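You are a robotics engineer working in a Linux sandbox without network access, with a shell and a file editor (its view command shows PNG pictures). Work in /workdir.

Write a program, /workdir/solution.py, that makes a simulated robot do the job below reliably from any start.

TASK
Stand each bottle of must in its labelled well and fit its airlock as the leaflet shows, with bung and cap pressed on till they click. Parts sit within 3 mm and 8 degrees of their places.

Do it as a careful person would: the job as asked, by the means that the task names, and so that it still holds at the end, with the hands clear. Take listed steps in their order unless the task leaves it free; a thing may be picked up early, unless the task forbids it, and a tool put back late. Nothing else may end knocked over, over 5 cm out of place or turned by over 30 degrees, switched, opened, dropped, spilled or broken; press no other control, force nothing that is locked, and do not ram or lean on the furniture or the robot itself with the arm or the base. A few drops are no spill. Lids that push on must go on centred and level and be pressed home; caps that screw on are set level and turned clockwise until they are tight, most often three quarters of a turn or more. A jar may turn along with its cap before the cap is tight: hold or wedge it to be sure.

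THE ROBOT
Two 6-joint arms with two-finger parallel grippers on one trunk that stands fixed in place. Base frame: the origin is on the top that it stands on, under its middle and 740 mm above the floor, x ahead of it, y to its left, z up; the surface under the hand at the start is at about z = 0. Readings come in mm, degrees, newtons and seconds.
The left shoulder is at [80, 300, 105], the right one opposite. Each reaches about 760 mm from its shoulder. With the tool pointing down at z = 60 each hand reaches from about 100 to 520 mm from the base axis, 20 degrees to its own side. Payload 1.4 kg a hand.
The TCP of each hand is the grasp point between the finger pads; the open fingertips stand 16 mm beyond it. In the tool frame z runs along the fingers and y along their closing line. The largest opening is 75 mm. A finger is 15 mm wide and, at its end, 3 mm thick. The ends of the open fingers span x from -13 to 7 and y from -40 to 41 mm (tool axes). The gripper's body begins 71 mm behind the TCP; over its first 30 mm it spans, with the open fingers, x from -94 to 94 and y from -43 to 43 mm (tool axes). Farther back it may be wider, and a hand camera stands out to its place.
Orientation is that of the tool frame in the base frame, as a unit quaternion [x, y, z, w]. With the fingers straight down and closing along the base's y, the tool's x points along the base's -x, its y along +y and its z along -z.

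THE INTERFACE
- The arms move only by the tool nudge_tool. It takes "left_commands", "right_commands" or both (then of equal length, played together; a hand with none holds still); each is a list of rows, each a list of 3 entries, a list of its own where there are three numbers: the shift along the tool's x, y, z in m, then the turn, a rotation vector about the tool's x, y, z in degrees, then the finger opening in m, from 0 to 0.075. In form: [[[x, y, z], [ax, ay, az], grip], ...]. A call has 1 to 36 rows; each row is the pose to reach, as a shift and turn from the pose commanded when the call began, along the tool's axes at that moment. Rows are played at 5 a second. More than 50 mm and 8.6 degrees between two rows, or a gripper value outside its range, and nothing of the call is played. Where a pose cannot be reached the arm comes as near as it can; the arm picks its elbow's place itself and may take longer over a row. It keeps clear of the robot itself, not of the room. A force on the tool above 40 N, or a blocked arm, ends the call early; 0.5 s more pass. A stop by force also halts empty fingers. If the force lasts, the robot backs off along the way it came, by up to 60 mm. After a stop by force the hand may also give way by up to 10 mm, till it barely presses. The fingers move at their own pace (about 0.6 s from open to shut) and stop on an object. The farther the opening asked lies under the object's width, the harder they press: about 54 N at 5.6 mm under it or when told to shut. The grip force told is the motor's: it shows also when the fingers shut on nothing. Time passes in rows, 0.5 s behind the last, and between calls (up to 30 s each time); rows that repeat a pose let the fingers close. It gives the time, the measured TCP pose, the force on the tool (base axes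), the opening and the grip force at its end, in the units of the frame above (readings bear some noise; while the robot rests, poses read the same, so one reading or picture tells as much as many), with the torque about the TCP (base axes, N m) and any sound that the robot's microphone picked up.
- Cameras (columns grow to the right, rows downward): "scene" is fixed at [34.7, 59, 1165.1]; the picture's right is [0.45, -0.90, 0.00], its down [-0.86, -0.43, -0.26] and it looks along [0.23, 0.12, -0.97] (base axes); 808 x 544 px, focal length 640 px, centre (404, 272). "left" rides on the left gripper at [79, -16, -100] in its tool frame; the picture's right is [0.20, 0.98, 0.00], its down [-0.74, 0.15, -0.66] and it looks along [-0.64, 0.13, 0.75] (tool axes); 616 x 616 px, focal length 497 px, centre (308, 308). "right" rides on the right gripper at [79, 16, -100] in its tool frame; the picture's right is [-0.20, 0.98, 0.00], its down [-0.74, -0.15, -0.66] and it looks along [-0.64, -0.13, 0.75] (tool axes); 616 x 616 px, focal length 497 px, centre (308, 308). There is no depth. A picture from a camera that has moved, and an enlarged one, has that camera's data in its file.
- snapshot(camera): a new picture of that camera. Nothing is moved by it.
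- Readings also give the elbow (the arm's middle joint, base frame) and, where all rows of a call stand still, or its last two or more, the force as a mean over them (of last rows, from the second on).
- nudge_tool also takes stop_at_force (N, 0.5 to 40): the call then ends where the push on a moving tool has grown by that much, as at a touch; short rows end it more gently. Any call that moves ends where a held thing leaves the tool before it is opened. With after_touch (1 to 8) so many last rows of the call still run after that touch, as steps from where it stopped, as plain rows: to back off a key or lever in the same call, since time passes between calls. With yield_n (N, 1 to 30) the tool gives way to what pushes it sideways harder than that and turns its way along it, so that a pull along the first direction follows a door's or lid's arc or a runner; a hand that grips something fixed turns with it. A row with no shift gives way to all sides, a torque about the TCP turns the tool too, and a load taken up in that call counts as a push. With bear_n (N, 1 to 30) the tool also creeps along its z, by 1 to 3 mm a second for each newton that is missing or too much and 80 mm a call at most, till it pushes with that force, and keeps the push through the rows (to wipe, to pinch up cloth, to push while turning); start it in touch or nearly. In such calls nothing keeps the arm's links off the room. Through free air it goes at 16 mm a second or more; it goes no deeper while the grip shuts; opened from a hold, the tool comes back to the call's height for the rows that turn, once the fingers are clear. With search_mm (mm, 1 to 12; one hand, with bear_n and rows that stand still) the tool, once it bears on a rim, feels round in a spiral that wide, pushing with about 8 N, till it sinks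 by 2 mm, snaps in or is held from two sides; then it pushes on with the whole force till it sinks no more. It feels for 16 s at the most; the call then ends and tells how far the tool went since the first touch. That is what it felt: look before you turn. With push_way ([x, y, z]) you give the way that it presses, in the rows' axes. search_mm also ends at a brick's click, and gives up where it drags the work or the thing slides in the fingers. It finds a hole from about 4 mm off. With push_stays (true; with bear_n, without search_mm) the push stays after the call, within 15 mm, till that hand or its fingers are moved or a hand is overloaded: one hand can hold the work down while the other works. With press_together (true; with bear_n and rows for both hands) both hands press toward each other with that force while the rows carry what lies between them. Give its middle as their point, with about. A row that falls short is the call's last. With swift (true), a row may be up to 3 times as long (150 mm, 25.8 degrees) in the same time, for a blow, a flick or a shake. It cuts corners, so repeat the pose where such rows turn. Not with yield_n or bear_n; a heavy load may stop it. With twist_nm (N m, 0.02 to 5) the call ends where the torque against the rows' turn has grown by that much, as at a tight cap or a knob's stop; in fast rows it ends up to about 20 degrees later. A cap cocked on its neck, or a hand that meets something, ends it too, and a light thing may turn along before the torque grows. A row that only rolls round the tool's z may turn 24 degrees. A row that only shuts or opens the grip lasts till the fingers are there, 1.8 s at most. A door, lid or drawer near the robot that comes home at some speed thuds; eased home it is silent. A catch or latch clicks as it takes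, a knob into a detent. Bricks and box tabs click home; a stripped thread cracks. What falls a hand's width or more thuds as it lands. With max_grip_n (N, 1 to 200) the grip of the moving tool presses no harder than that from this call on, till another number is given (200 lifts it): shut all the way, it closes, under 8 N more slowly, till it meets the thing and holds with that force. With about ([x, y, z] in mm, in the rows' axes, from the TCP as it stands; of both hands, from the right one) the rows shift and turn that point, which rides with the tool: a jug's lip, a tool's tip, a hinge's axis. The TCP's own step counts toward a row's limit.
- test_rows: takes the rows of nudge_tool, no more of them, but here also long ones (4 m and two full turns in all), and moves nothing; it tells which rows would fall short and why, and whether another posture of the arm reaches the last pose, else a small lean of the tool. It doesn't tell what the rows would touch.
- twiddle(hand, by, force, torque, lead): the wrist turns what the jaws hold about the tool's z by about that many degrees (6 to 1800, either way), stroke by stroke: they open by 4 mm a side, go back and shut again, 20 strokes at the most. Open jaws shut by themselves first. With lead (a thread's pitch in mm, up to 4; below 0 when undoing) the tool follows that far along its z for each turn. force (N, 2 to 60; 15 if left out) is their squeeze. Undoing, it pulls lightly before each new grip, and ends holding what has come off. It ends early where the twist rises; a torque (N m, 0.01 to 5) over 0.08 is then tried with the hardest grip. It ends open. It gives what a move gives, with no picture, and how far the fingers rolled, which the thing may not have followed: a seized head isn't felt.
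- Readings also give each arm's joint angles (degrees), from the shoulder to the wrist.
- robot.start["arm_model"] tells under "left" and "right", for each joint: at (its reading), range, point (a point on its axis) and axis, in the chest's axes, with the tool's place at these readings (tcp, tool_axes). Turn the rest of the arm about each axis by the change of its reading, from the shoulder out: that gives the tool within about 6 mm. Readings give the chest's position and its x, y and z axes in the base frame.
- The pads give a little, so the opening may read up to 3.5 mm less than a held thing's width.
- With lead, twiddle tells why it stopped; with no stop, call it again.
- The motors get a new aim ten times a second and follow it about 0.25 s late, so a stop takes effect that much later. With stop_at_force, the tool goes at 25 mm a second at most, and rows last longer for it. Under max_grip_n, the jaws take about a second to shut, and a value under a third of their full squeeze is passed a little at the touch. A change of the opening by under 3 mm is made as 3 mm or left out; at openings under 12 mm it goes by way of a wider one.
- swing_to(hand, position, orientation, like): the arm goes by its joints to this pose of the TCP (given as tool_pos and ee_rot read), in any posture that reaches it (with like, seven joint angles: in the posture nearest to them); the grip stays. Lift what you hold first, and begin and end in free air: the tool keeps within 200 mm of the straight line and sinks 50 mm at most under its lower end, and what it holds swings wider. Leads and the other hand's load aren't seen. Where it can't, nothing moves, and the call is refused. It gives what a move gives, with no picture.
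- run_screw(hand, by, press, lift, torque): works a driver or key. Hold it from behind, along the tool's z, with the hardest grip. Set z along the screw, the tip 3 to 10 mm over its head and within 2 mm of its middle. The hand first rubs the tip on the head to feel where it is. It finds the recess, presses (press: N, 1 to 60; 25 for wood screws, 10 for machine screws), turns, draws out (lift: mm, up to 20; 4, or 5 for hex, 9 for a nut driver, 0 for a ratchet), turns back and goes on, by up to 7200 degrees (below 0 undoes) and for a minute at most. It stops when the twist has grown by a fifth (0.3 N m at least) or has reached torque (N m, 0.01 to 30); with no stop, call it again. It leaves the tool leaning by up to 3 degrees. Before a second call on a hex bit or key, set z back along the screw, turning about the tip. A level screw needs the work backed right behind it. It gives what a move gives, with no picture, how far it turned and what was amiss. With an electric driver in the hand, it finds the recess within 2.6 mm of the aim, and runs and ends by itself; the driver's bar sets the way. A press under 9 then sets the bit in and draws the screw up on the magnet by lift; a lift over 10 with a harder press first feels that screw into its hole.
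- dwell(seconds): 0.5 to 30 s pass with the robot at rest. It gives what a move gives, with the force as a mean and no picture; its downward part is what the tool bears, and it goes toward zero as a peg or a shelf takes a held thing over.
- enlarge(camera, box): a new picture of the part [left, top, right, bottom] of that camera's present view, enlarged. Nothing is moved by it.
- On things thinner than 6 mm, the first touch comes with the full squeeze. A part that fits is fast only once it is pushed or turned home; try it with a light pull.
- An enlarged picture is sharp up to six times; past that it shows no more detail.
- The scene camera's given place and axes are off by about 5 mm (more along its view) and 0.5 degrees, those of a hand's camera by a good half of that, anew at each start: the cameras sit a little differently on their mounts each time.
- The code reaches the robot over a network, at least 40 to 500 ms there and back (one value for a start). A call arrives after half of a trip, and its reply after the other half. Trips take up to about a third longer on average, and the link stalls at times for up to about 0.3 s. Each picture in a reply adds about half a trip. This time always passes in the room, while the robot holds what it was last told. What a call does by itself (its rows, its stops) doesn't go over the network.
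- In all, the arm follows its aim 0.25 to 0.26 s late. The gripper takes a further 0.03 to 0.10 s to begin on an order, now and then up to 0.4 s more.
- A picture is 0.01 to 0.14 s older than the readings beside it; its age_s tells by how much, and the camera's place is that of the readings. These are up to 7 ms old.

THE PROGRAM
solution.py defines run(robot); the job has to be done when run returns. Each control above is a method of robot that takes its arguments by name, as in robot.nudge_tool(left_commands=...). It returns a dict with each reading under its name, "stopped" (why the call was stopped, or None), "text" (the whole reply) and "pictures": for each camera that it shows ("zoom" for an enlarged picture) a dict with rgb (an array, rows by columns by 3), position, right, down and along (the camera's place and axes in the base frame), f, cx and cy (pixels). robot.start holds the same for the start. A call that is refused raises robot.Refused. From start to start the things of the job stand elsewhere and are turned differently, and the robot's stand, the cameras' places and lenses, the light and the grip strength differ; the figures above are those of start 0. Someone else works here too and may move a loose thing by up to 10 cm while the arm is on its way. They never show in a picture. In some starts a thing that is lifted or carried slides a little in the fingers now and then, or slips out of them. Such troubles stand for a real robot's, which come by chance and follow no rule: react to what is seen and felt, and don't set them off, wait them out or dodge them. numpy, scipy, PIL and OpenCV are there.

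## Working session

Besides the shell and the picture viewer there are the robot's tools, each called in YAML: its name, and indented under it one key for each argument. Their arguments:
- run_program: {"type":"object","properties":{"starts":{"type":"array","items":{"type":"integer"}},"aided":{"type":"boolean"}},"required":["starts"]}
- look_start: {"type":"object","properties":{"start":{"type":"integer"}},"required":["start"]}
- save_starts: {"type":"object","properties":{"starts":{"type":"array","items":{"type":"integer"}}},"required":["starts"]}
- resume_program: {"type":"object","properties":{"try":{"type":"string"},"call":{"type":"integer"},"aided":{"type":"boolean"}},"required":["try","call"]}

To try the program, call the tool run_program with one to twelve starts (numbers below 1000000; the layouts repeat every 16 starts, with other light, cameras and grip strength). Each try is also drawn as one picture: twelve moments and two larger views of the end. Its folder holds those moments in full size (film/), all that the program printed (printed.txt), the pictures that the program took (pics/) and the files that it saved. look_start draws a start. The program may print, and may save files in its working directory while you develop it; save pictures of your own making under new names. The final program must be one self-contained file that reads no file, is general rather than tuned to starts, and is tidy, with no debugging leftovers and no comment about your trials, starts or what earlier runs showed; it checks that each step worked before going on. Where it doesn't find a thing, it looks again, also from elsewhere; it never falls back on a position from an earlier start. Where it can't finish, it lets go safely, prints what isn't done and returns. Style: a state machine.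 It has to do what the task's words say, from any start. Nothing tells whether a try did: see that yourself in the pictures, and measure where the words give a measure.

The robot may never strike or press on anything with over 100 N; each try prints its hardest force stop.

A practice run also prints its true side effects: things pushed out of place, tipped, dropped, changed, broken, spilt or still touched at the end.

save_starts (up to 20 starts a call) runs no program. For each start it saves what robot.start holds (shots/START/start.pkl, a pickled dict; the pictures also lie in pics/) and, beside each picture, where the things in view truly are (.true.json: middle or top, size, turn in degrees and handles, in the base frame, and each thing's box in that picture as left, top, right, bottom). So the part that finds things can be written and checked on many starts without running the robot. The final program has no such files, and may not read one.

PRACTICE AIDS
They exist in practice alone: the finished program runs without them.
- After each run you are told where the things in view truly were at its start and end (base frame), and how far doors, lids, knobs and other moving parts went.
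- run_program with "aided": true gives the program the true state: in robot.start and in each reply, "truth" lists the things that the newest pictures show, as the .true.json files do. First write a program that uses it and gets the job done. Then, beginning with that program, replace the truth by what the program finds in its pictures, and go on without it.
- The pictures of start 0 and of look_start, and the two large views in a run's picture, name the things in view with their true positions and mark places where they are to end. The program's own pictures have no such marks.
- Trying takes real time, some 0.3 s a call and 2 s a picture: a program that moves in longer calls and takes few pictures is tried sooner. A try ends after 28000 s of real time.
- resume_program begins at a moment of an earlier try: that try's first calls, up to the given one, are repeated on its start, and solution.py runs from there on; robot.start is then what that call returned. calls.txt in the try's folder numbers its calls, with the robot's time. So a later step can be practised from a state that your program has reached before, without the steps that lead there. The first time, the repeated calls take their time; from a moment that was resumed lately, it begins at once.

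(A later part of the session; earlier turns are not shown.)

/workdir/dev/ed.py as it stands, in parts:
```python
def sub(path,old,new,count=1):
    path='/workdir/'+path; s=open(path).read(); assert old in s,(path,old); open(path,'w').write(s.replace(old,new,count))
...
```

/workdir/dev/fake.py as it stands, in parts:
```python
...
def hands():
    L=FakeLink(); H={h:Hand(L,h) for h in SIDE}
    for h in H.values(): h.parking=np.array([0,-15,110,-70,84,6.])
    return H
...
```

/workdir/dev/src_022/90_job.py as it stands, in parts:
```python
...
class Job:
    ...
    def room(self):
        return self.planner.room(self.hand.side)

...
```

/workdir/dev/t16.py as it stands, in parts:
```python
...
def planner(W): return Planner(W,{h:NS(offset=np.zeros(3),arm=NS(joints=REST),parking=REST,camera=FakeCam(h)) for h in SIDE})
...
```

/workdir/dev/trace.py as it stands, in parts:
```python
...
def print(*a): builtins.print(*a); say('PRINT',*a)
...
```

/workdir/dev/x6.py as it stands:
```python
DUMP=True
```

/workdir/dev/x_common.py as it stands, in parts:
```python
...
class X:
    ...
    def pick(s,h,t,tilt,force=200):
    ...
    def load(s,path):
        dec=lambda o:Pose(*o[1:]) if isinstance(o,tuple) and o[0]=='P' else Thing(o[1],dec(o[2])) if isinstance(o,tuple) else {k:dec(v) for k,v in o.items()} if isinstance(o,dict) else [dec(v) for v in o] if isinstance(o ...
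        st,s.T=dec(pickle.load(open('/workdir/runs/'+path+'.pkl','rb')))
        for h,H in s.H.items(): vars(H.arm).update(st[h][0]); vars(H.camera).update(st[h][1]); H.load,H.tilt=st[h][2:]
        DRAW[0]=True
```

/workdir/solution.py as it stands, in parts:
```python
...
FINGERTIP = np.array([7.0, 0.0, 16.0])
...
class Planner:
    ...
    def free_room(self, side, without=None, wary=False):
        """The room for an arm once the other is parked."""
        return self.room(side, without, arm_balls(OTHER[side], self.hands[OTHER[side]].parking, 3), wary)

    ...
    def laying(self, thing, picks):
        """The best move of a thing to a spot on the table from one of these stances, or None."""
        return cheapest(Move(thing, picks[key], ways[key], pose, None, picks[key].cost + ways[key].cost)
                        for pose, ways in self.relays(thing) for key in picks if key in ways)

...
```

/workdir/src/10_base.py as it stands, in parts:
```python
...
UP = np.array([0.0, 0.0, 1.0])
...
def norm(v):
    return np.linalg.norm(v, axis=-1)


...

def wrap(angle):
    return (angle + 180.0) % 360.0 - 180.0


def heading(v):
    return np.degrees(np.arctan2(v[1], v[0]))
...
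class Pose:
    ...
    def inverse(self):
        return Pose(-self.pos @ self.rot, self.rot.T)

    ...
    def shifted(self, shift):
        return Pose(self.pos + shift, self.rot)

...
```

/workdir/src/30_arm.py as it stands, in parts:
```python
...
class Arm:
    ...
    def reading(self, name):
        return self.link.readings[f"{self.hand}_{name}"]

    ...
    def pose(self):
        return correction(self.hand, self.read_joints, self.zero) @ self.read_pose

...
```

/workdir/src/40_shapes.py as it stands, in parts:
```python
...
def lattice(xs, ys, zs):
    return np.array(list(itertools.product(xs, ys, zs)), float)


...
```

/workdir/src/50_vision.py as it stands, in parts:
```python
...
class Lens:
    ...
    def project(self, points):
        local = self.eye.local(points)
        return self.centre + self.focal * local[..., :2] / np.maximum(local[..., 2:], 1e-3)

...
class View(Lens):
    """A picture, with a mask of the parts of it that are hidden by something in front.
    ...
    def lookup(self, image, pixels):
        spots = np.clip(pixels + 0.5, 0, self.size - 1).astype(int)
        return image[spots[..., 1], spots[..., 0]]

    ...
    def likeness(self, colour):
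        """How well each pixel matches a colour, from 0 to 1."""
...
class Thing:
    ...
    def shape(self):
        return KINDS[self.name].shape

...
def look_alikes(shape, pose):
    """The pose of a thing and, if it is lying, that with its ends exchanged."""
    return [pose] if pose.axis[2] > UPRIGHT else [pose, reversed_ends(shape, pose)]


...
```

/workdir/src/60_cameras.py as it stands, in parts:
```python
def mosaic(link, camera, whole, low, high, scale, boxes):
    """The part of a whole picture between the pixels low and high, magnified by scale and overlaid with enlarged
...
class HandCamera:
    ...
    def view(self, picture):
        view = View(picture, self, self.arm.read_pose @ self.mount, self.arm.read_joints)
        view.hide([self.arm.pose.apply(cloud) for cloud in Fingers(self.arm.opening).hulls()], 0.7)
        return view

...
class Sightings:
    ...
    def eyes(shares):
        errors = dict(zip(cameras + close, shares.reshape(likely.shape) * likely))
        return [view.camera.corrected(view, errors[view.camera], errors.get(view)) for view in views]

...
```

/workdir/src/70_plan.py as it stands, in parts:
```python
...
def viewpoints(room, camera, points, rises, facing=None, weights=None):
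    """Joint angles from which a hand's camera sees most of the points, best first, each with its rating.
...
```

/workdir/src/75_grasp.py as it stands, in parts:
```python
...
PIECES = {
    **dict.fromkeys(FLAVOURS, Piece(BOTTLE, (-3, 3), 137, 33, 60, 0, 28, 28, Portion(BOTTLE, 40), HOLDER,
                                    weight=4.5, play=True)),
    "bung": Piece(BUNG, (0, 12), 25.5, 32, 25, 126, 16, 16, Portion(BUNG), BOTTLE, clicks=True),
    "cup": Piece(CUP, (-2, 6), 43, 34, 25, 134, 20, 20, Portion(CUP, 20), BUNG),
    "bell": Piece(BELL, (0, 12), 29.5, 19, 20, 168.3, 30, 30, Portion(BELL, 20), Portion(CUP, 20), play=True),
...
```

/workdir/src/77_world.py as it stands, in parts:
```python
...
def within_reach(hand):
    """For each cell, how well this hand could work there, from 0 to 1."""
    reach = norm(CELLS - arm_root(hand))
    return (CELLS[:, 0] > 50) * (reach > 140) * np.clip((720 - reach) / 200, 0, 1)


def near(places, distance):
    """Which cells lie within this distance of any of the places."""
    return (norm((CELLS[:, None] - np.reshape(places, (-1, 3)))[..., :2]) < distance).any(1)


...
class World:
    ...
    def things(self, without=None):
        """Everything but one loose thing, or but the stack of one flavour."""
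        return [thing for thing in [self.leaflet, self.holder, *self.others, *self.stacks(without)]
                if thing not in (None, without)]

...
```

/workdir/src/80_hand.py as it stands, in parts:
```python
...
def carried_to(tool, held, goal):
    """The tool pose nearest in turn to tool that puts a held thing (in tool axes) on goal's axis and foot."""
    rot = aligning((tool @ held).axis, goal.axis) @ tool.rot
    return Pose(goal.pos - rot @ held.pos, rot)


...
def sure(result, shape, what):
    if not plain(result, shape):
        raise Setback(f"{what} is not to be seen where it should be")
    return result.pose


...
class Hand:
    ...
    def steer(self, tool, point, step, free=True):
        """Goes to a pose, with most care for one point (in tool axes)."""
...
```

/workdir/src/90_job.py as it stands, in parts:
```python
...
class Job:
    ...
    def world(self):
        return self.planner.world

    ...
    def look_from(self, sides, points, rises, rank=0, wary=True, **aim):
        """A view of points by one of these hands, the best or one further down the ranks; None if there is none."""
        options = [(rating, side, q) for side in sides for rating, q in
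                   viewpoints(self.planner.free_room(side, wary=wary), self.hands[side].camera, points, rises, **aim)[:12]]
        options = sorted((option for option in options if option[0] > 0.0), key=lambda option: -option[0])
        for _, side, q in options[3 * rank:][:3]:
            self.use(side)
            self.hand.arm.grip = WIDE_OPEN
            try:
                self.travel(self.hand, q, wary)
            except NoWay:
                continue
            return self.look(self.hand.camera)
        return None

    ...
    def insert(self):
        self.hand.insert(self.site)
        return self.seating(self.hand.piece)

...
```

```bash
cd /workdir && cat src/70_plan.py src/75_grasp.py
```

```text
# ---------------------------------------------------------------------------------------------
# Finding room for the arms
# ---------------------------------------------------------------------------------------------

REST = np.array([0.0, -30.0, 85.0, -10.0, 84.0, 6.0])
MAST = beads([0, 0, 20, 55], [-60, 0, 700, 40], 14)
ARMS_APART = 34.0
TRANSIT_GAPS = ((28.0, 0.2), (18.0, 0.08), (10.0, 0.02))
TALLEST, FRONT = 155.0, 550.0


def base_balls(hand):
    return beads([*arm_root(hand)[:2], 25, 42], [*arm_root(hand), 48], 3)


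def keep_out(hand):
    """The space round an arm's base into which the robot does not let a hand."""
    x, y, _ = arm_root(hand)
    return np.vstack([beads([x, y, 25, 68], [x, y, 115, 68], 3), beads([x, y - 75, 10, 60], [x, y + 75, 10, 60], 2)])


def arm_balls(hand, q, every=1):
    """The balls of an arm and its open hand; every thins the hand's out."""
    return np.column_stack(body_balls(hand, q, hand_balls(hand, WIDE_OPEN)[::every]))


def balls_of(shape, pose):
    """A row of balls that covers a turned shape."""
    if shape is BOTTLE:
        balls = np.vstack([beads([0, 0, 22, 36], [0, 0, 80, 34], 3), [[0, 0, 128, 20]]])
    else:
        end = min(shape.top / 2, 0.8 * shape.radius)
        balls = beads([0, 0, end, 1.1 * shape.radius], [0, 0, shape.top - end, 1.1 * shape.radius], 3)
    return np.hstack([pose.apply(balls[:, :3]), balls[:, 3:]])


class Room:
    """The obstacles for one arm: things, the table, the walls, the mast and the other arm."""

    def __init__(self, arm, things, other_balls, sides, wary):
        """wary: things may stand where the map has none, so the hand stays high and short of the leaflet."""
        self.arm, self.hand, self.sides, self.wary = arm, arm.hand, sides, wary
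        self.balls = np.vstack([other_balls, MAST, keep_out(OTHER[arm.hand])])
        self.moving = np.arange(len(self.balls)) < len(other_balls)
        self.blocks = [thing for thing in things if isinstance(thing.shape, Block)]
        posts = [[0.0, 0.0, 50.0, 40.0]]
        for thing in things:
            if thing.shape is RACK:
                posts += [[*thing.pose.apply([x, 0, 0])[:2], 13, 30] for x in (-70, 0, 70)]
            elif thing in self.blocks:
                continue
            elif thing.lying:
                posts += [[x, y, r, z + r] for x, y, z, r in balls_of(thing.shape, thing.pose)]
            elif thing.shape is BOTTLE:
                posts += [[*thing.middle[:2], r, thing.pose.pos[2] + top] for r, top in ((30, 102), (17, 142))]
            else:
                posts.append([*thing.middle[:2], thing.shape.radius, thing.pose.pos[2] + thing.shape.top])
        self.posts = np.array(posts, float)

    def distances(self, centres, margin=4.0):
        """From each point to each obstacle other than the table; margin widens the other arm."""
        x, y, z = (centres[..., k, None].astype(np.float32) for k in range(3))
        px, py, radius, top = self.posts.T.astype(np.float32)
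        out, up = np.hypot(x - px, y - py) - radius, z - top
        found = [np.where(np.minimum(out, up) > 0, np.hypot(out, up), np.maximum(out, up))]
        bx, by, bz, radius = (self.balls + np.outer(self.moving, [0, 0, 0, margin])).T.astype(np.float32)
        found.append((np.sqrt((x - bx) ** 2 + (y - by) ** 2 + (z - bz) ** 2) - radius).min(-1, keepdims=True))
        for thing in self.blocks:
            local = thing.pose.local(centres)
            over = abs(local) - thing.shape.size * [0.5, 0.5, 1.0]
            distance = norm(np.maximum(over, 0)) + np.minimum(over.max(-1), 0)
            if thing.shape is EASEL:
                foot, top = easel_face([0], (0, 1))
                distance = np.maximum(distance, (local - foot) @ np.cross([1, 0, 0], unit(top - foot)))
            found.append(distance[..., None])
        return np.concatenate(found + [np.minimum(self.sides[1] - y, y - self.sides[0])], -1, dtype=np.float32)

    def gaps(self, q, tool_balls, low=False):
        """The gaps between an arm with joint angles (..., 6) and each obstacle, the table and itself.
        low lets fingers and load near the table."""
        centres, radii = body_balls(self.hand, q, tool_balls)
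        count, upper = len(tool_balls), slice(len(tool_balls), len(tool_balls) + 5)
        floor = centres[..., 2] - radii + 4
        if low:
            floor[..., :FINGER_BALLS] += 22 * (tool_balls[:FINGER_BALLS, 2] > -25)
        if self.wary:
            floor[..., :count] = np.minimum(floor - TALLEST, FRONT - centres[..., 0] - radii)[..., :count]
        base = keep_out(self.hand)
        own = np.concatenate([np.broadcast_to(base[:, :3], centres.shape[:-2] + (len(base), 3)), centres[..., upper, :]], -2)
        apart = norm(centres[..., :count, None, :] - own[..., None, :, :]) - radii[:count, None]
        apart = (apart - np.concatenate([base[:, 3], radii[upper]])).min((-1, -2))
        around = (self.distances(centres, ARMS_APART) - radii[:, None].astype(np.float32)).min(-2)
        return np.concatenate([around, np.stack([floor.min(-1), apart], -1)], -1)

    def gap(self, q, tool_balls, low=False):
        return self.gaps(q, tool_balls, low).min(-1)

    def lets_press(self, tool, force):
        """Whether the robot lets the soft arm aim as far beyond a tool pose as it takes to press with this force."""
        q = self.arm.solve(tool)
        aim = self.arm.as_read(q) - self.arm.give(q, force * UP)
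        return joint_room(aim) > 0 and self.gaps(aim, hand_balls(self.hand, 35.0))[-1] > -8

    def open_to(self, eyes, points):
        """Whether the points (..., 3) are in plain sight of the eyes (..., 3)."""
        return np.all([self.distances(points + share * (eyes - points)).min(-1) > 0
                       for share in np.linspace(0.06, 0.9, 9)], 0)


def between(start, goal, step=3.0):
    return np.linspace(start, goal, int(abs(goal - start).max() / step) + 2)


def route(room, start, goal, tool_balls, upright, widest, widening):
    """Joint corners from start to goal through free air (a lazily checked road map), or None.
    upright: a direction in tool axes that has to keep pointing up, or None.
    The gap that it keeps grows from those at its ends by widening for each mm, up to widest.
    Where the map has an end inside an obstacle, that excuses only what is near there."""
    hand, random = room.hand, np.random.default_rng(int(widest))
    ends = [forward(hand, q) for q in (start, goal)]
    end_gaps = [np.clip(gaps - 20, gaps.min(), max(gaps.min(), 3.0)) for gaps in room.gaps(np.array([start, goal]), tool_balls)]
    least_offset = min(room.arm.wrist_room(np.array([start, goal])).min() - 3, 40.0)

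    def free(q):
        pos, rot = links(hand, q)[3]
        wanted = np.min([np.minimum(gaps - 3 + widening * norm(pos - end.pos)[:, None], widest)
                         for end, gaps in zip(ends, end_gaps)], 0)
        fine = (room.gaps(q, tool_balls) > wanted).all(1) & (room.arm.wrist_room(q) > least_offset)
        return fine if upright is None else fine & ((rot @ upright)[:, 2] > np.cos(np.radians(14)))

    count = 500
    bearing, far = random.uniform(-110, 110, count), random.uniform(170, 520, count)
    spots = arm_root(hand) + (level(bearing) * far).T + UP * random.uniform(60, 330, (count, 1))
    if upright is None:
        turns = tool_rot(bearing + random.normal(0, 15, count), random.uniform(25, 90, count))
    else:
        turns = tool_rot(bearing + random.normal(0, 20, count), np.degrees(np.arctan2(-upright[0], -upright[2])))
    nodes = [inverse(hand, spots, turns)]
    for end in ends:
        inward = unit((arm_root(hand) - end.pos) * [1, 1, 0])
        moves = lattice((-40, 0, 40, 90), [0], (30, 60, 100, 150, 200))
        nodes.insert(0, inverse(hand, end.pos + moves[:, :1] * inward + moves * UP, np.tile(end.rot, (len(moves), 1, 1))))
    nodes = np.vstack(nodes)
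    nodes = nodes[room.arm.usable(nodes)]
    nodes = np.vstack([start, goal, nodes[free(nodes)][:160]])
    lengths = norm((nodes[:, None] - nodes) * [1.5, 1.2, 1, 0.6, 0.5, 0.3]) + 8
    checked = set()
    for _ in range(600):
        total, previous = dijkstra(lengths, indices=1, return_predecessors=True)
        if np.isinf(total[0]):
            return None
        path = [0]
        while path[-1] != 1:
            path.append(previous[path[-1]])
        for a, b in zip(path, path[1:]):
            if (a, b) not in checked and not free(between(nodes[a], nodes[b])).all():
                lengths[a, b] = lengths[b, a] = 0.0
                break
            checked.add((a, b))
        else:
            return nodes[path]
    return None


def timed(corners, speed):
    """Rows along the corners that ease in and out at each; speed is in degrees a row."""
    rows = []
    for start, goal in zip(corners, corners[1:]):
        count = int(1.3 * (abs(goal - start) * [1.2, 1.2, 1.2, 0.8, 0.7, 0.7]).max() / speed) + 2
        share = np.arange(1, count + 1) / count
        rows += list(start + (share - 0.6 * np.sin(2 * np.pi * share) / (2 * np.pi))[:, None] * (goal - start))
    return np.array(rows)


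def viewpoints(room, camera, points, rises, facing=None, weights=None):
    """Joint angles from which a hand's camera sees most of the points, best first, each with its rating.
    rises: the range of the camera's elevation; facing: the normal of the face on which the points lie;
    weights: what each point counts, where they lie too far apart for one view."""
    random, count = np.random.default_rng(1), 12000
    bearing = random.uniform(-180, 180, count) if facing is None else heading(facing) + random.uniform(-75, 75, count)
    rot = tool_rot(bearing + 180, 90 - random.uniform(*rises, count)) @ about(2, random.uniform(-180, 180, count))
    away, far = -rot[:, :, 2], random.uniform(260, 450, count)
    rot = rot @ about(1, random.uniform(12, 28, count))
    shares = np.full(len(points), 1 / len(points)) if weights is None else weights / weights.sum()
    eyes = far[:, None] * away + (points.mean(0) if weights is None else random.choice(points, count, p=shares))
    tcp = eyes - rot @ camera.mount.pos
    q = inverse(room.hand, tcp, rot)
    fine = np.flatnonzero(room.arm.usable(q, 6.0) & (tcp[:, 2] > room.wary * (TALLEST + 45)))[:500]
    fine = fine[room.gap(q[fine], hand_balls(room.hand, WIDE_OPEN)) > 35]
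    q, eyes, rot = q[fine], eyes[fine], rot[fine]
    lens = camera.lens(Pose(np.zeros(3)))
    pixels = lens.project((points - eyes[:, None]) @ rot + camera.mount.pos)
    seen = lens.inside(pixels, 30) & (pixels[..., 1] < lens.project(FINGERTIP)[1] - 20) & (norm(points - eyes[:, None]) < 560)
    seen[seen] = room.open_to(np.broadcast_to(eyes[:, None], seen.shape + (3,))[seen],
                              np.broadcast_to(points, seen.shape + (3,))[seen])
    squareness = 1.0 if facing is None else np.clip(away[fine] @ facing / 0.55, 0, 1)
    ratings = seen @ shares * squareness * (1 - far[fine] / 3000 - (abs(q[:, 5]) + abs(q[:, 4] - 90)) / 1500)
    return [(ratings[k], q[k]) for k in np.argsort(-ratings)]


# ---------------------------------------------------------------------------------------------
# The pieces, and the ways in which a hand can meet them
# ---------------------------------------------------------------------------------------------

@dataclass(frozen=True, eq=False)
class Piece:
    """How a piece is held and how it sits on what is below it."""
    shape: object
    pad: tuple              # the point of the pads (tool x, z) that holds it
    height: float           # the place on its axis that lies there
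    width: float
    squeeze: float          # N
    seat: float             # its foot's height over the bottle's foot
    entry: float            # how far over its seat it first meets the piece below
    clear: float            # how far over its seat it passes everything below
    shown: object           # what shows of it when it is seated
    below: object           # what shows of the piece below
    weight: float = 0.1     # N
    clicks: bool = False
    play: bool = False      # it sits with play, so the hand has to centre it

    @property
    def opening(self):
        return min(self.width + 18.0, WIDE_OPEN)

    def grip(self, tilt):
        """Its pose in tool axes when its axis and the fingers make this angle."""
        rot = tool_rot(0.0, tilt).T
        return Pose(np.array([self.pad[0], 0.0, self.pad[1]]) - self.height * rot[:, 2], rot)


STEPS = ("bottle", "bung", "cup", "bell", "cap")
PIECES = {
    **dict.fromkeys(FLAVOURS, Piece(BOTTLE, (-3, 3), 137, 33, 60, 0, 28, 28, Portion(BOTTLE, 40), HOLDER,
                                    weight=4.5, play=True)),
    "bung": Piece(BUNG, (0, 12), 25.5, 32, 25, 126, 16, 16, Portion(BUNG), BOTTLE, clicks=True),
    "cup": Piece(CUP, (-2, 6), 43, 34, 25, 134, 20, 20, Portion(CUP, 20), BUNG),
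    "bell": Piece(BELL, (0, 12), 29.5, 19, 20, 168.3, 30, 30, Portion(BELL, 20), Portion(CUP, 20), play=True),
    "cap": Piece(CAP, (-1, 9), 16.5, 41, 25, 182, 8, 20, Portion(CAP), Portion(CUP, 20, 10), clicks=True),
}
TILTS = np.arange(-175, 176, 7)
SPINS = np.arange(-180.0, 180.0, 7.5)
STAND_OFF, CLOSE_OFF, RETREAT, LEEWAY = 80.0, 45.0, 38.0, 20.0


def piece_of(thing):
    """A lying bottle has to be held by its body, and an upside-down piece farther from its top."""
    piece = PIECES[thing.name]
    if thing.lying and piece.shape is BOTTLE:
        return replace(piece, height=72, width=60)
    return replace(piece, height=min(piece.height, piece.shape.top - 11)) if thing.upside_down else piece


def pick_moves(stand_off):
    """The tool's ways from a stance: (up, back along the fingers, gap needed there)."""
    return (0, 0, 2), (0, 30, 4), (0.5 * stand_off + 5, 0, 4), (0, stand_off, 0.15 * stand_off)


def fit_moves(piece):
    return (0, 0, 3), (0, RETREAT, 4), (piece.clear + 5, 0, 4), (piece.clear + LEEWAY, 0, 10)


def backed(tool, distance):
    return tool.shifted(-distance * tool.axis)


@dataclass
class Stance:
    """The tool's pose when a hand holds a piece at some place, the piece's pose in it, how awkward that is,
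    and how far there is room for the hand above and behind it."""
    hand: str
    tilt: float
    grip: Pose
    tool: Pose
    cost: float
    above: float
    behind: float


def stances(room, piece, part, moves, failed, tilts=TILTS, spins=SPINS, cramped=False):
    """The best stance for each tilt at which the hand can meet a piece, by (hand, tilt).
    Those like the stances that have failed cost more. cramped: the fingers may give up their margin and come in aslant."""
    hand, moves = room.hand, np.array(moves, float)
    balls = hand_balls(hand, piece.opening)
    balls[:FINGER_BALLS, 3] -= 7.0 * cramped
    grips = [piece.grip(tilt).inverse() for tilt in tilts]
    spun = part.rot @ about(2, spins)
    pos = np.vstack([part.pos + spun @ grip.pos for grip in grips])
    rot = np.vstack([spun @ grip.rot for grip in grips])
    shifts = moves[:, 0, None, None] * UP - moves[:, 1, None, None] * rot[..., 2]
    q = inverse(hand, pos + shifts, np.broadcast_to(rot, shifts.shape + (3,)))
    slack, wrist = room.arm.slack(q), room.arm.wrist_room(q).min(0)
    fine = (slack[0] > 1.5) & (slack.min(0) > -2.5) & (wrist > 34)
    fine &= (abs(rot[:, 2, 1]) < (0.3 if cramped else 0.15)) & (rot[:, 2, 2] < 0.2)
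    if not fine.any():
        return {}
    q, pos, rot, tilt = q[:, fine], pos[fine], rot[fine], np.repeat(tilts, len(spins))[fine]
    slack, wrist = slack.min(0)[fine], wrist[fine]
    spare = (room.gap(q, balls, low=True) - moves[:, 2:]).min(0)
    eyes = (pos + shifts[[0, -1]][:, fine]) + rot @ balls[-1, :3]
    heights = np.linspace(max(piece.height - 45, 4), piece.shape.top, 3)
    hidden = 1 - room.open_to(eyes[..., None, :], part.along(heights[:, None])).mean((0, 2))
    cost = ((np.maximum(16 - spare, 0) / 5) ** 2 + (np.maximum(16 - slack, 0) / 6) ** 2 + 8 * hidden
            + (np.maximum(90 - wrist, 0) / 25) ** 2 + 15 * ((slack < 1.5) | (wrist < 48))
            + ((q[0, :, 4] - 90) / 35) ** 2 + (q[0, :, 5] / 70) ** 2 + (rot[:, 2, 1] / 0.1) ** 2)
    for stance in failed:
        if stance.hand == hand and norm(stance.tool.pos - part.along(piece.height)) < 30:
            cost += 3.0 + 12.0 * (rot[:, :, 2] @ stance.tool.axis > np.cos(np.radians(16)))
    found = {}
    for k in {tilt[k]: k for k in np.argsort(-cost) if spare[k] > 0}.values():
        lag = room.arm.lag(q[0, k], piece.weight) if piece.shape is BOTTLE else 0.0
        found[hand, tilt[k]] = Stance(hand, tilt[k], piece.grip(tilt[k]), Pose(pos[k], rot[k]),
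                                      cost[k] + (max(lag - 46, 0) / 3) ** 2, *moves[:, :2].max(0))
    return found
```

```bash
cd /workdir && grep -n "wrap(" dev/devlog.py dev/trace.py dev/x6.py | head -3; awk 'length>120 {print FILENAME":"FNR": "$0}' src/*.py
```

```text
src/30_arm.py:122:         """Commands the arm to stay where it is. Rows count from the commanded pose, which only a swing tells for sure."""
src/30_arm.py:125:             self.link.call("swing_to", hand=self.hand, position=self.aim.pos.tolist(), like=self.reading("joint angles"),
src/30_arm.py:217:                     left = np.square(slopes @ step - miss).sum() + np.square(slopes[:, moved] * self.SCATTER[moved]).sum() / 2
src/40_shapes.py:233:          [(np.vstack([lattice(range(-135, 136, 30), (-41, 41), [38]), lattice((-137, -48, 48, 137), (-20, 0, 20), [38])]),
src/50_vision.py:269:         spread = np.linalg.cholesky(np.linalg.inv(slopes.T @ slopes / trace.count * 8 / blur ** 2 + np.diag(4 / doubt ** 2)))
src/50_vision.py:270:         swarm = np.vstack([elite, np.repeat(elite, 20, 0) + random.standard_normal((1200, 6)) @ spread.T]).astype(np.float32)
src/50_vision.py:337:             result = max((fit(view, kind.shape, guess, view.doubt) for guess in look_alikes(kind.shape, pose)), key=support)
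src/50_vision.py:369:             total += [shown.sum(1)] + [(view.lookup(view.likeness(name), pixels) * shown).sum(1) for name in (colour, "table")]
src/60_cameras.py:133:         return View(mosaic(self.link, "scene", whole, low, high, 1.08 * zoom, np.hstack([corners, corners + tile])), self)
src/70_plan.py:89:         own = np.concatenate([np.broadcast_to(base[:, :3], centres.shape[:-2] + (len(base), 3)), centres[..., upper, :]], -2)
src/70_plan.py:121:     end_gaps = [np.clip(gaps - 20, gaps.min(), max(gaps.min(), 3.0)) for gaps in room.gaps(np.array([start, goal]), tool_balls)]
src/70_plan.py:142:         nodes.insert(0, inverse(hand, end.pos + moves[:, :1] * inward + moves * UP, np.tile(end.rot, (len(moves), 1, 1))))
src/70_plan.py:193:     seen = lens.inside(pixels, 30) & (pixels[..., 1] < lens.project(FINGERTIP)[1] - 20) & (norm(points - eyes[:, None]) < 560)
src/75_grasp.py:82:     Those like the stances that have failed cost more. cramped: the fingers may give up their margin and come in aslant."""
src/77_world.py:25:     """Joint angles that hold an arm so far to its own side and its hand so high, and the cells that each hides from eye."""
src/77_world.py:137:         names = [name for name in PIECES if sum(self.trust(thing) > 0.3 for thing in self.loose(name)) < self.expected(name)]
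src/77_world.py:143:         return [thing for thing in self.things() if thing.name in missing and (thing is self.holder or self.trust(thing) <= 0.3)]
src/77_world.py:169:         """Masks what has been built, and the leaflet, which shows pictures of the pieces, above a share of its height."""
src/77_world.py:207:         view.found = [replace(thing, pose=view.eye.inverse() @ thing.pose) for thing in racks + holders + bottles + parts]
src/80_hand.py:310:             self.steer(carried_to(self.arm.pose, self.load.pose, goal.shifted(4 * goal.axis)), self.load.pose.pos, 6.0, False)
src/90_job.py:93:                    viewpoints(self.planner.free_room(side, wary=wary), self.hands[side].camera, points, rises, **aim)[:12]]
src/90_job.py:139:             weights = within_reach(side) * (0.3 + self.world.interest + near([thing.middle for thing in self.world.things()], 50))
src/90_job.py:279:         """Sends the other hand to one of these lookouts, a different one at each attempt; tells whether it got there."""
src/90_job.py:380:         self.move = self.planner.laying(self.move.thing, {(hand.side, self.move.pick.tilt): self.move.pick}) or self.move
```

```bash
cd /workdir/dev && cat > e82.py <<'EOF'
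from ed import *
sub('src/10_base.py','''def wrap(angle):
    return (angle + 180.0) % 360.0 - 180.0


''','')
sub('src/30_arm.py','''"""Commands the arm to stay where it is. Rows count from the commanded pose, which only a swing tells for sure."""''',
'''"""Commands the arm to stay where it is.
        Rows count from the commanded pose, which only a swing tells for sure."""''')
sub('src/30_arm.py','''position=self.aim.pos.tolist(), like=self.reading("joint angles"),
                           orientation=Rotation.from_matrix(self.aim.rot).as_quat().tolist())''','''position=self.aim.pos.tolist(),
                           orientation=Rotation.from_matrix(self.aim.rot).as_quat().tolist(),
                           like=self.reading("joint angles"))''')
sub('src/30_arm.py','''                    left = np.square(slopes @ step - miss).sum() + np.square(slopes[:, moved] * self.SCATTER[moved]).sum() / 2
''','''                    scatter = np.square(slopes[:, moved] * self.SCATTER[moved]).sum() / 2
                    left = np.square(slopes @ step - miss).sum() + scatter
''')
sub('src/40_shapes.py','''(-41, 41), [38]), lattice((-137, -48, 48, 137), (-20, 0, 20), [38])]),
           "wood", 1.0),''','''(-41, 41), [38]),
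                      lattice((-137, -48, 48, 137), (-20, 0, 20), [38])]), "wood", 1.0),''')
sub('src/50_vision.py','''        spread = np.linalg.cholesky(np.linalg.inv(slopes.T @ slopes / trace.count * 8 / blur ** 2 + np.diag(4 / doubt ** 2)))
        swarm = np.vstack([elite, np.repeat(elite, 20, 0) + random.standard_normal((1200, 6)) @ spread.T]).astype(np.float32)
''','''        stiffness = slopes.T @ slopes / trace.count * 8 / blur ** 2 + np.diag(4 / doubt ** 2)
        steps = random.standard_normal((1200, 6)) @ np.linalg.cholesky(np.linalg.inv(stiffness)).T
        swarm = np.vstack([elite, np.repeat(elite, 20, 0) + steps]).astype(np.float32)
''')
sub('src/50_vision.py','''for guess in look_alikes(kind.shape, pose)), key=support)''','''for guess in look_alikes(kind.shape, pose)),
                         key=support)''')
sub('src/50_vision.py','''            total += [shown.sum(1)] + [(view.lookup(view.likeness(name), pixels) * shown).sum(1) for name in (colour, "table")]
''','''            total += [shown.sum(1)] + [(view.lookup(view.likeness(name), pixels) * shown).sum(1)
                                       for name in (colour, "table")]
''')
sub('src/60_cameras.py','''        return View(mosaic(self.link, "scene", whole, low, high, 1.08 * zoom, np.hstack([corners, corners + tile])), self)
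''','''        boxes = np.hstack([corners, corners + tile])
        return View(mosaic(self.link, "scene", whole, low, high, 1.08 * zoom, boxes), self)
''')
sub('src/70_plan.py','''centres.shape[:-2] + (len(base), 3)), centres[..., upper, :]], -2)''','''centres.shape[:-2] + (len(base), 3)),
                              centres[..., upper, :]], -2)''')
sub('src/70_plan.py','''max(gaps.min(), 3.0)) for gaps in room.gaps''','''max(gaps.min(), 3.0))
                for gaps in room.gaps''')
sub('src/70_plan.py','''        nodes.insert(0, inverse(hand, end.pos + moves[:, :1] * inward + moves * UP, np.tile(end.rot, (len(moves), 1, 1))))
''','''        nodes.insert(0, inverse(hand, end.pos + moves[:, :1] * inward + moves * UP,
                                np.tile(end.rot, (len(moves), 1, 1))))
''')
sub('src/70_plan.py','''lens.project(FINGERTIP)[1] - 20) & (norm(points - eyes[:, None]) < 560)''','''lens.project(FINGERTIP)[1] - 20)
    seen &= norm(points - eyes[:, None]) < 560''')
sub('src/75_grasp.py','''    Those like the stances that have failed cost more. cramped: the fingers''','''    Those like the stances that have failed cost more.
    cramped: the fingers''')
sub('src/77_world.py','''and its hand so high, and the cells that each hides from eye."""''','''and its hand so high,
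    and the cells that each hides from eye."""''')
sub('src/77_world.py','''        names = [name for name in PIECES if sum(''','''        names = [name for name in PIECES
                 if sum(''')
sub('src/77_world.py','''        return [thing for thing in self.things() if thing.name in missing and''','''        return [thing for thing in self.things()
                if thing.name in missing and''')
sub('src/77_world.py','''"""Masks what has been built, and the leaflet, which shows pictures of the pieces, above a share of its height."""''',
'''"""Masks what has been built, and the leaflet with its pictures of the pieces above a share of its height."""''')
sub('src/77_world.py','''@ thing.pose) for thing in racks + holders + bottles + parts]''','''@ thing.pose)
                      for thing in racks + holders + bottles + parts]''')
sub('src/80_hand.py','''            self.steer(carried_to(self.arm.pose, self.load.pose, goal.shifted(4 * goal.axis)), self.load.pose.pos, 6.0, False)
''','''            raised = carried_to(self.arm.pose, self.load.pose, goal.shifted(4 * goal.axis))
            self.steer(raised, self.load.pose.pos, 6.0, False)
''')
sub('src/90_job.py','''        options = [(rating, side, q) for side in sides for rating, q in
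                   viewpoints(self.planner.free_room(side, wary=wary), self.hands[side].camera, points, rises, **aim)[:12]]
''','''        options = [(rating, side, q) for side in sides
                   for rating, q in viewpoints(self.planner.free_room(side, wary=wary), self.hands[side].camera,
                                               points, rises, **aim)[:12]]
''')
sub('src/90_job.py','''            weights = within_reach(side) * (0.3 + self.world.interest + near([thing.middle for thing in self.world.things()], 50))
''','''            known = near([thing.middle for thing in self.world.things()], 50)
            weights = within_reach(side) * (0.3 + self.world.interest + known)
''')
sub('src/90_job.py','''"""Sends the other hand to one of these lookouts, a different one at each attempt; tells whether it got there."""''',
'''"""Sends the other hand to one of these lookouts, another at each attempt; tells whether it got there."""''')
sub('src/90_job.py','''        self.move = self.planner.laying(self.move.thing, {(hand.side, self.move.pick.tilt): self.move.pick}) or self.move
''','''        held = {(hand.side, self.move.pick.tilt): self.move.pick}
        self.move = self.planner.laying(self.move.thing, held) or self.move
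''')
EOF
cp ../solution.py /tmp/before.py; python3 e82.py && cd .. && python3 dev/build.py && python3 dev/lint.py && python3 - <<'EOF'
import ast,difflib
a=ast.unparse(ast.parse(open('/tmp/before.py').read())).split('\n'); b=ast.unparse(ast.parse(open('/workdir/solution.py').read())).split('\n')
for l in difflib.unified_diff(a,b,n=0,lineterm=''):
    if not l.startswith('@@'): print(l[:1]+l[1:].strip()[:170])
EOF
python3 -c "import solution" && cp solution.py /tmp/final_a.py && md5sum solution.py
```

```text
unused local find_leaflet total
unused local find_leaflet total
unused arg outline eye
unused arg outline step
unused arg corrected bend
attrs never read set()
2999 lines; >120: 0 max 120
[]
2477 def hover(self, site, gap, tolerance, tries=5, inserted=False):
2479 for _ in range(tries):
2938 """Raises the load off its seat, unless it turns out to be fast there; then tries again or lays it down."""
---
+++
-
-def wrap(angle):
-return (angle + 180.0) % 360.0 - 180.0
-"""Commands the arm to stay where it is. Rows count from the commanded pose, which only a swing tells for sure."""
+"""Commands the arm to stay where it is.
+Rows count from the commanded pose, which only a swing tells for sure."""
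-self.link.call('swing_to', hand=self.hand, position=self.aim.pos.tolist(), like=self.reading('joint angles'), orientation=Rotation.from_matrix(self.aim.rot).as_quat().tol
+self.link.call('swing_to', hand=self.hand, position=self.aim.pos.tolist(), orientation=Rotation.from_matrix(self.aim.rot).as_quat().tolist(), like=self.reading('joint ang
-left = np.square(slopes @ step - miss).sum() + np.square(slopes[:, moved] * self.SCATTER[moved]).sum() / 2
+scatter = np.square(slopes[:, moved] * self.SCATTER[moved]).sum() / 2
+left = np.square(slopes @ step - miss).sum() + scatter
-spread = np.linalg.cholesky(np.linalg.inv(slopes.T @ slopes / trace.count * 8 / blur ** 2 + np.diag(4 / doubt ** 2)))
-swarm = np.vstack([elite, np.repeat(elite, 20, 0) + random.standard_normal((1200, 6)) @ spread.T]).astype(np.float32)
+stiffness = slopes.T @ slopes / trace.count * 8 / blur ** 2 + np.diag(4 / doubt ** 2)
+steps = random.standard_normal((1200, 6)) @ np.linalg.cholesky(np.linalg.inv(stiffness)).T
+swarm = np.vstack([elite, np.repeat(elite, 20, 0) + steps]).astype(np.float32)
-return View(mosaic(self.link, 'scene', whole, low, high, 1.08 * zoom, np.hstack([corners, corners + tile])), self)
+boxes = np.hstack([corners, corners + tile])
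+return View(mosaic(self.link, 'scene', whole, low, high, 1.08 * zoom, boxes), self)
-seen = lens.inside(pixels, 30) & (pixels[..., 1] < lens.project(FINGERTIP)[1] - 20) & (norm(points - eyes[:, None]) < 560)
+seen = lens.inside(pixels, 30) & (pixels[..., 1] < lens.project(FINGERTIP)[1] - 20)
+seen &= norm(points - eyes[:, None]) < 560
-Those like the stances that have failed cost more. cramped: the fingers may give up their margin and come in aslant."""
+Those like the stances that have failed cost more.
+cramped: the fingers may give up their margin and come in aslant."""
-"""Joint angles that hold an arm so far to its own side and its hand so high, and the cells that each hides from eye."""
+"""Joint angles that hold an arm so far to its own side and its hand so high,
+and the cells that each hides from eye."""
-"""Masks what has been built, and the leaflet, which shows pictures of the pieces, above a share of its height."""
+"""Masks what has been built, and the leaflet with its pictures of the pieces above a share of its height."""
-self.steer(carried_to(self.arm.pose, self.load.pose, goal.shifted(4 * goal.axis)), self.load.pose.pos, 6.0, False)
+raised = carried_to(self.arm.pose, self.load.pose, goal.shifted(4 * goal.axis))
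+self.steer(raised, self.load.pose.pos, 6.0, False)
-weights = within_reach(side) * (0.3 + self.world.interest + near([thing.middle for thing in self.world.things()], 50))
+known = near([thing.middle for thing in self.world.things()], 50)
+weights = within_reach(side) * (0.3 + self.world.interest + known)
-"""Sends the other hand to one of these lookouts, a different one at each attempt; tells whether it got there."""
+"""Sends the other hand to one of these lookouts, another at each attempt; tells whether it got there."""
-self.move = self.planner.laying(self.move.thing, {(hand.side, self.move.pick.tilt): self.move.pick}) or self.move
+held = {(hand.side, self.move.pick.tilt): self.move.pick}
+self.move = self.planner.laying(self.move.thing, held) or self.move
08d37e29282c8c6dce374fa5e9eb8183  solution.py
```

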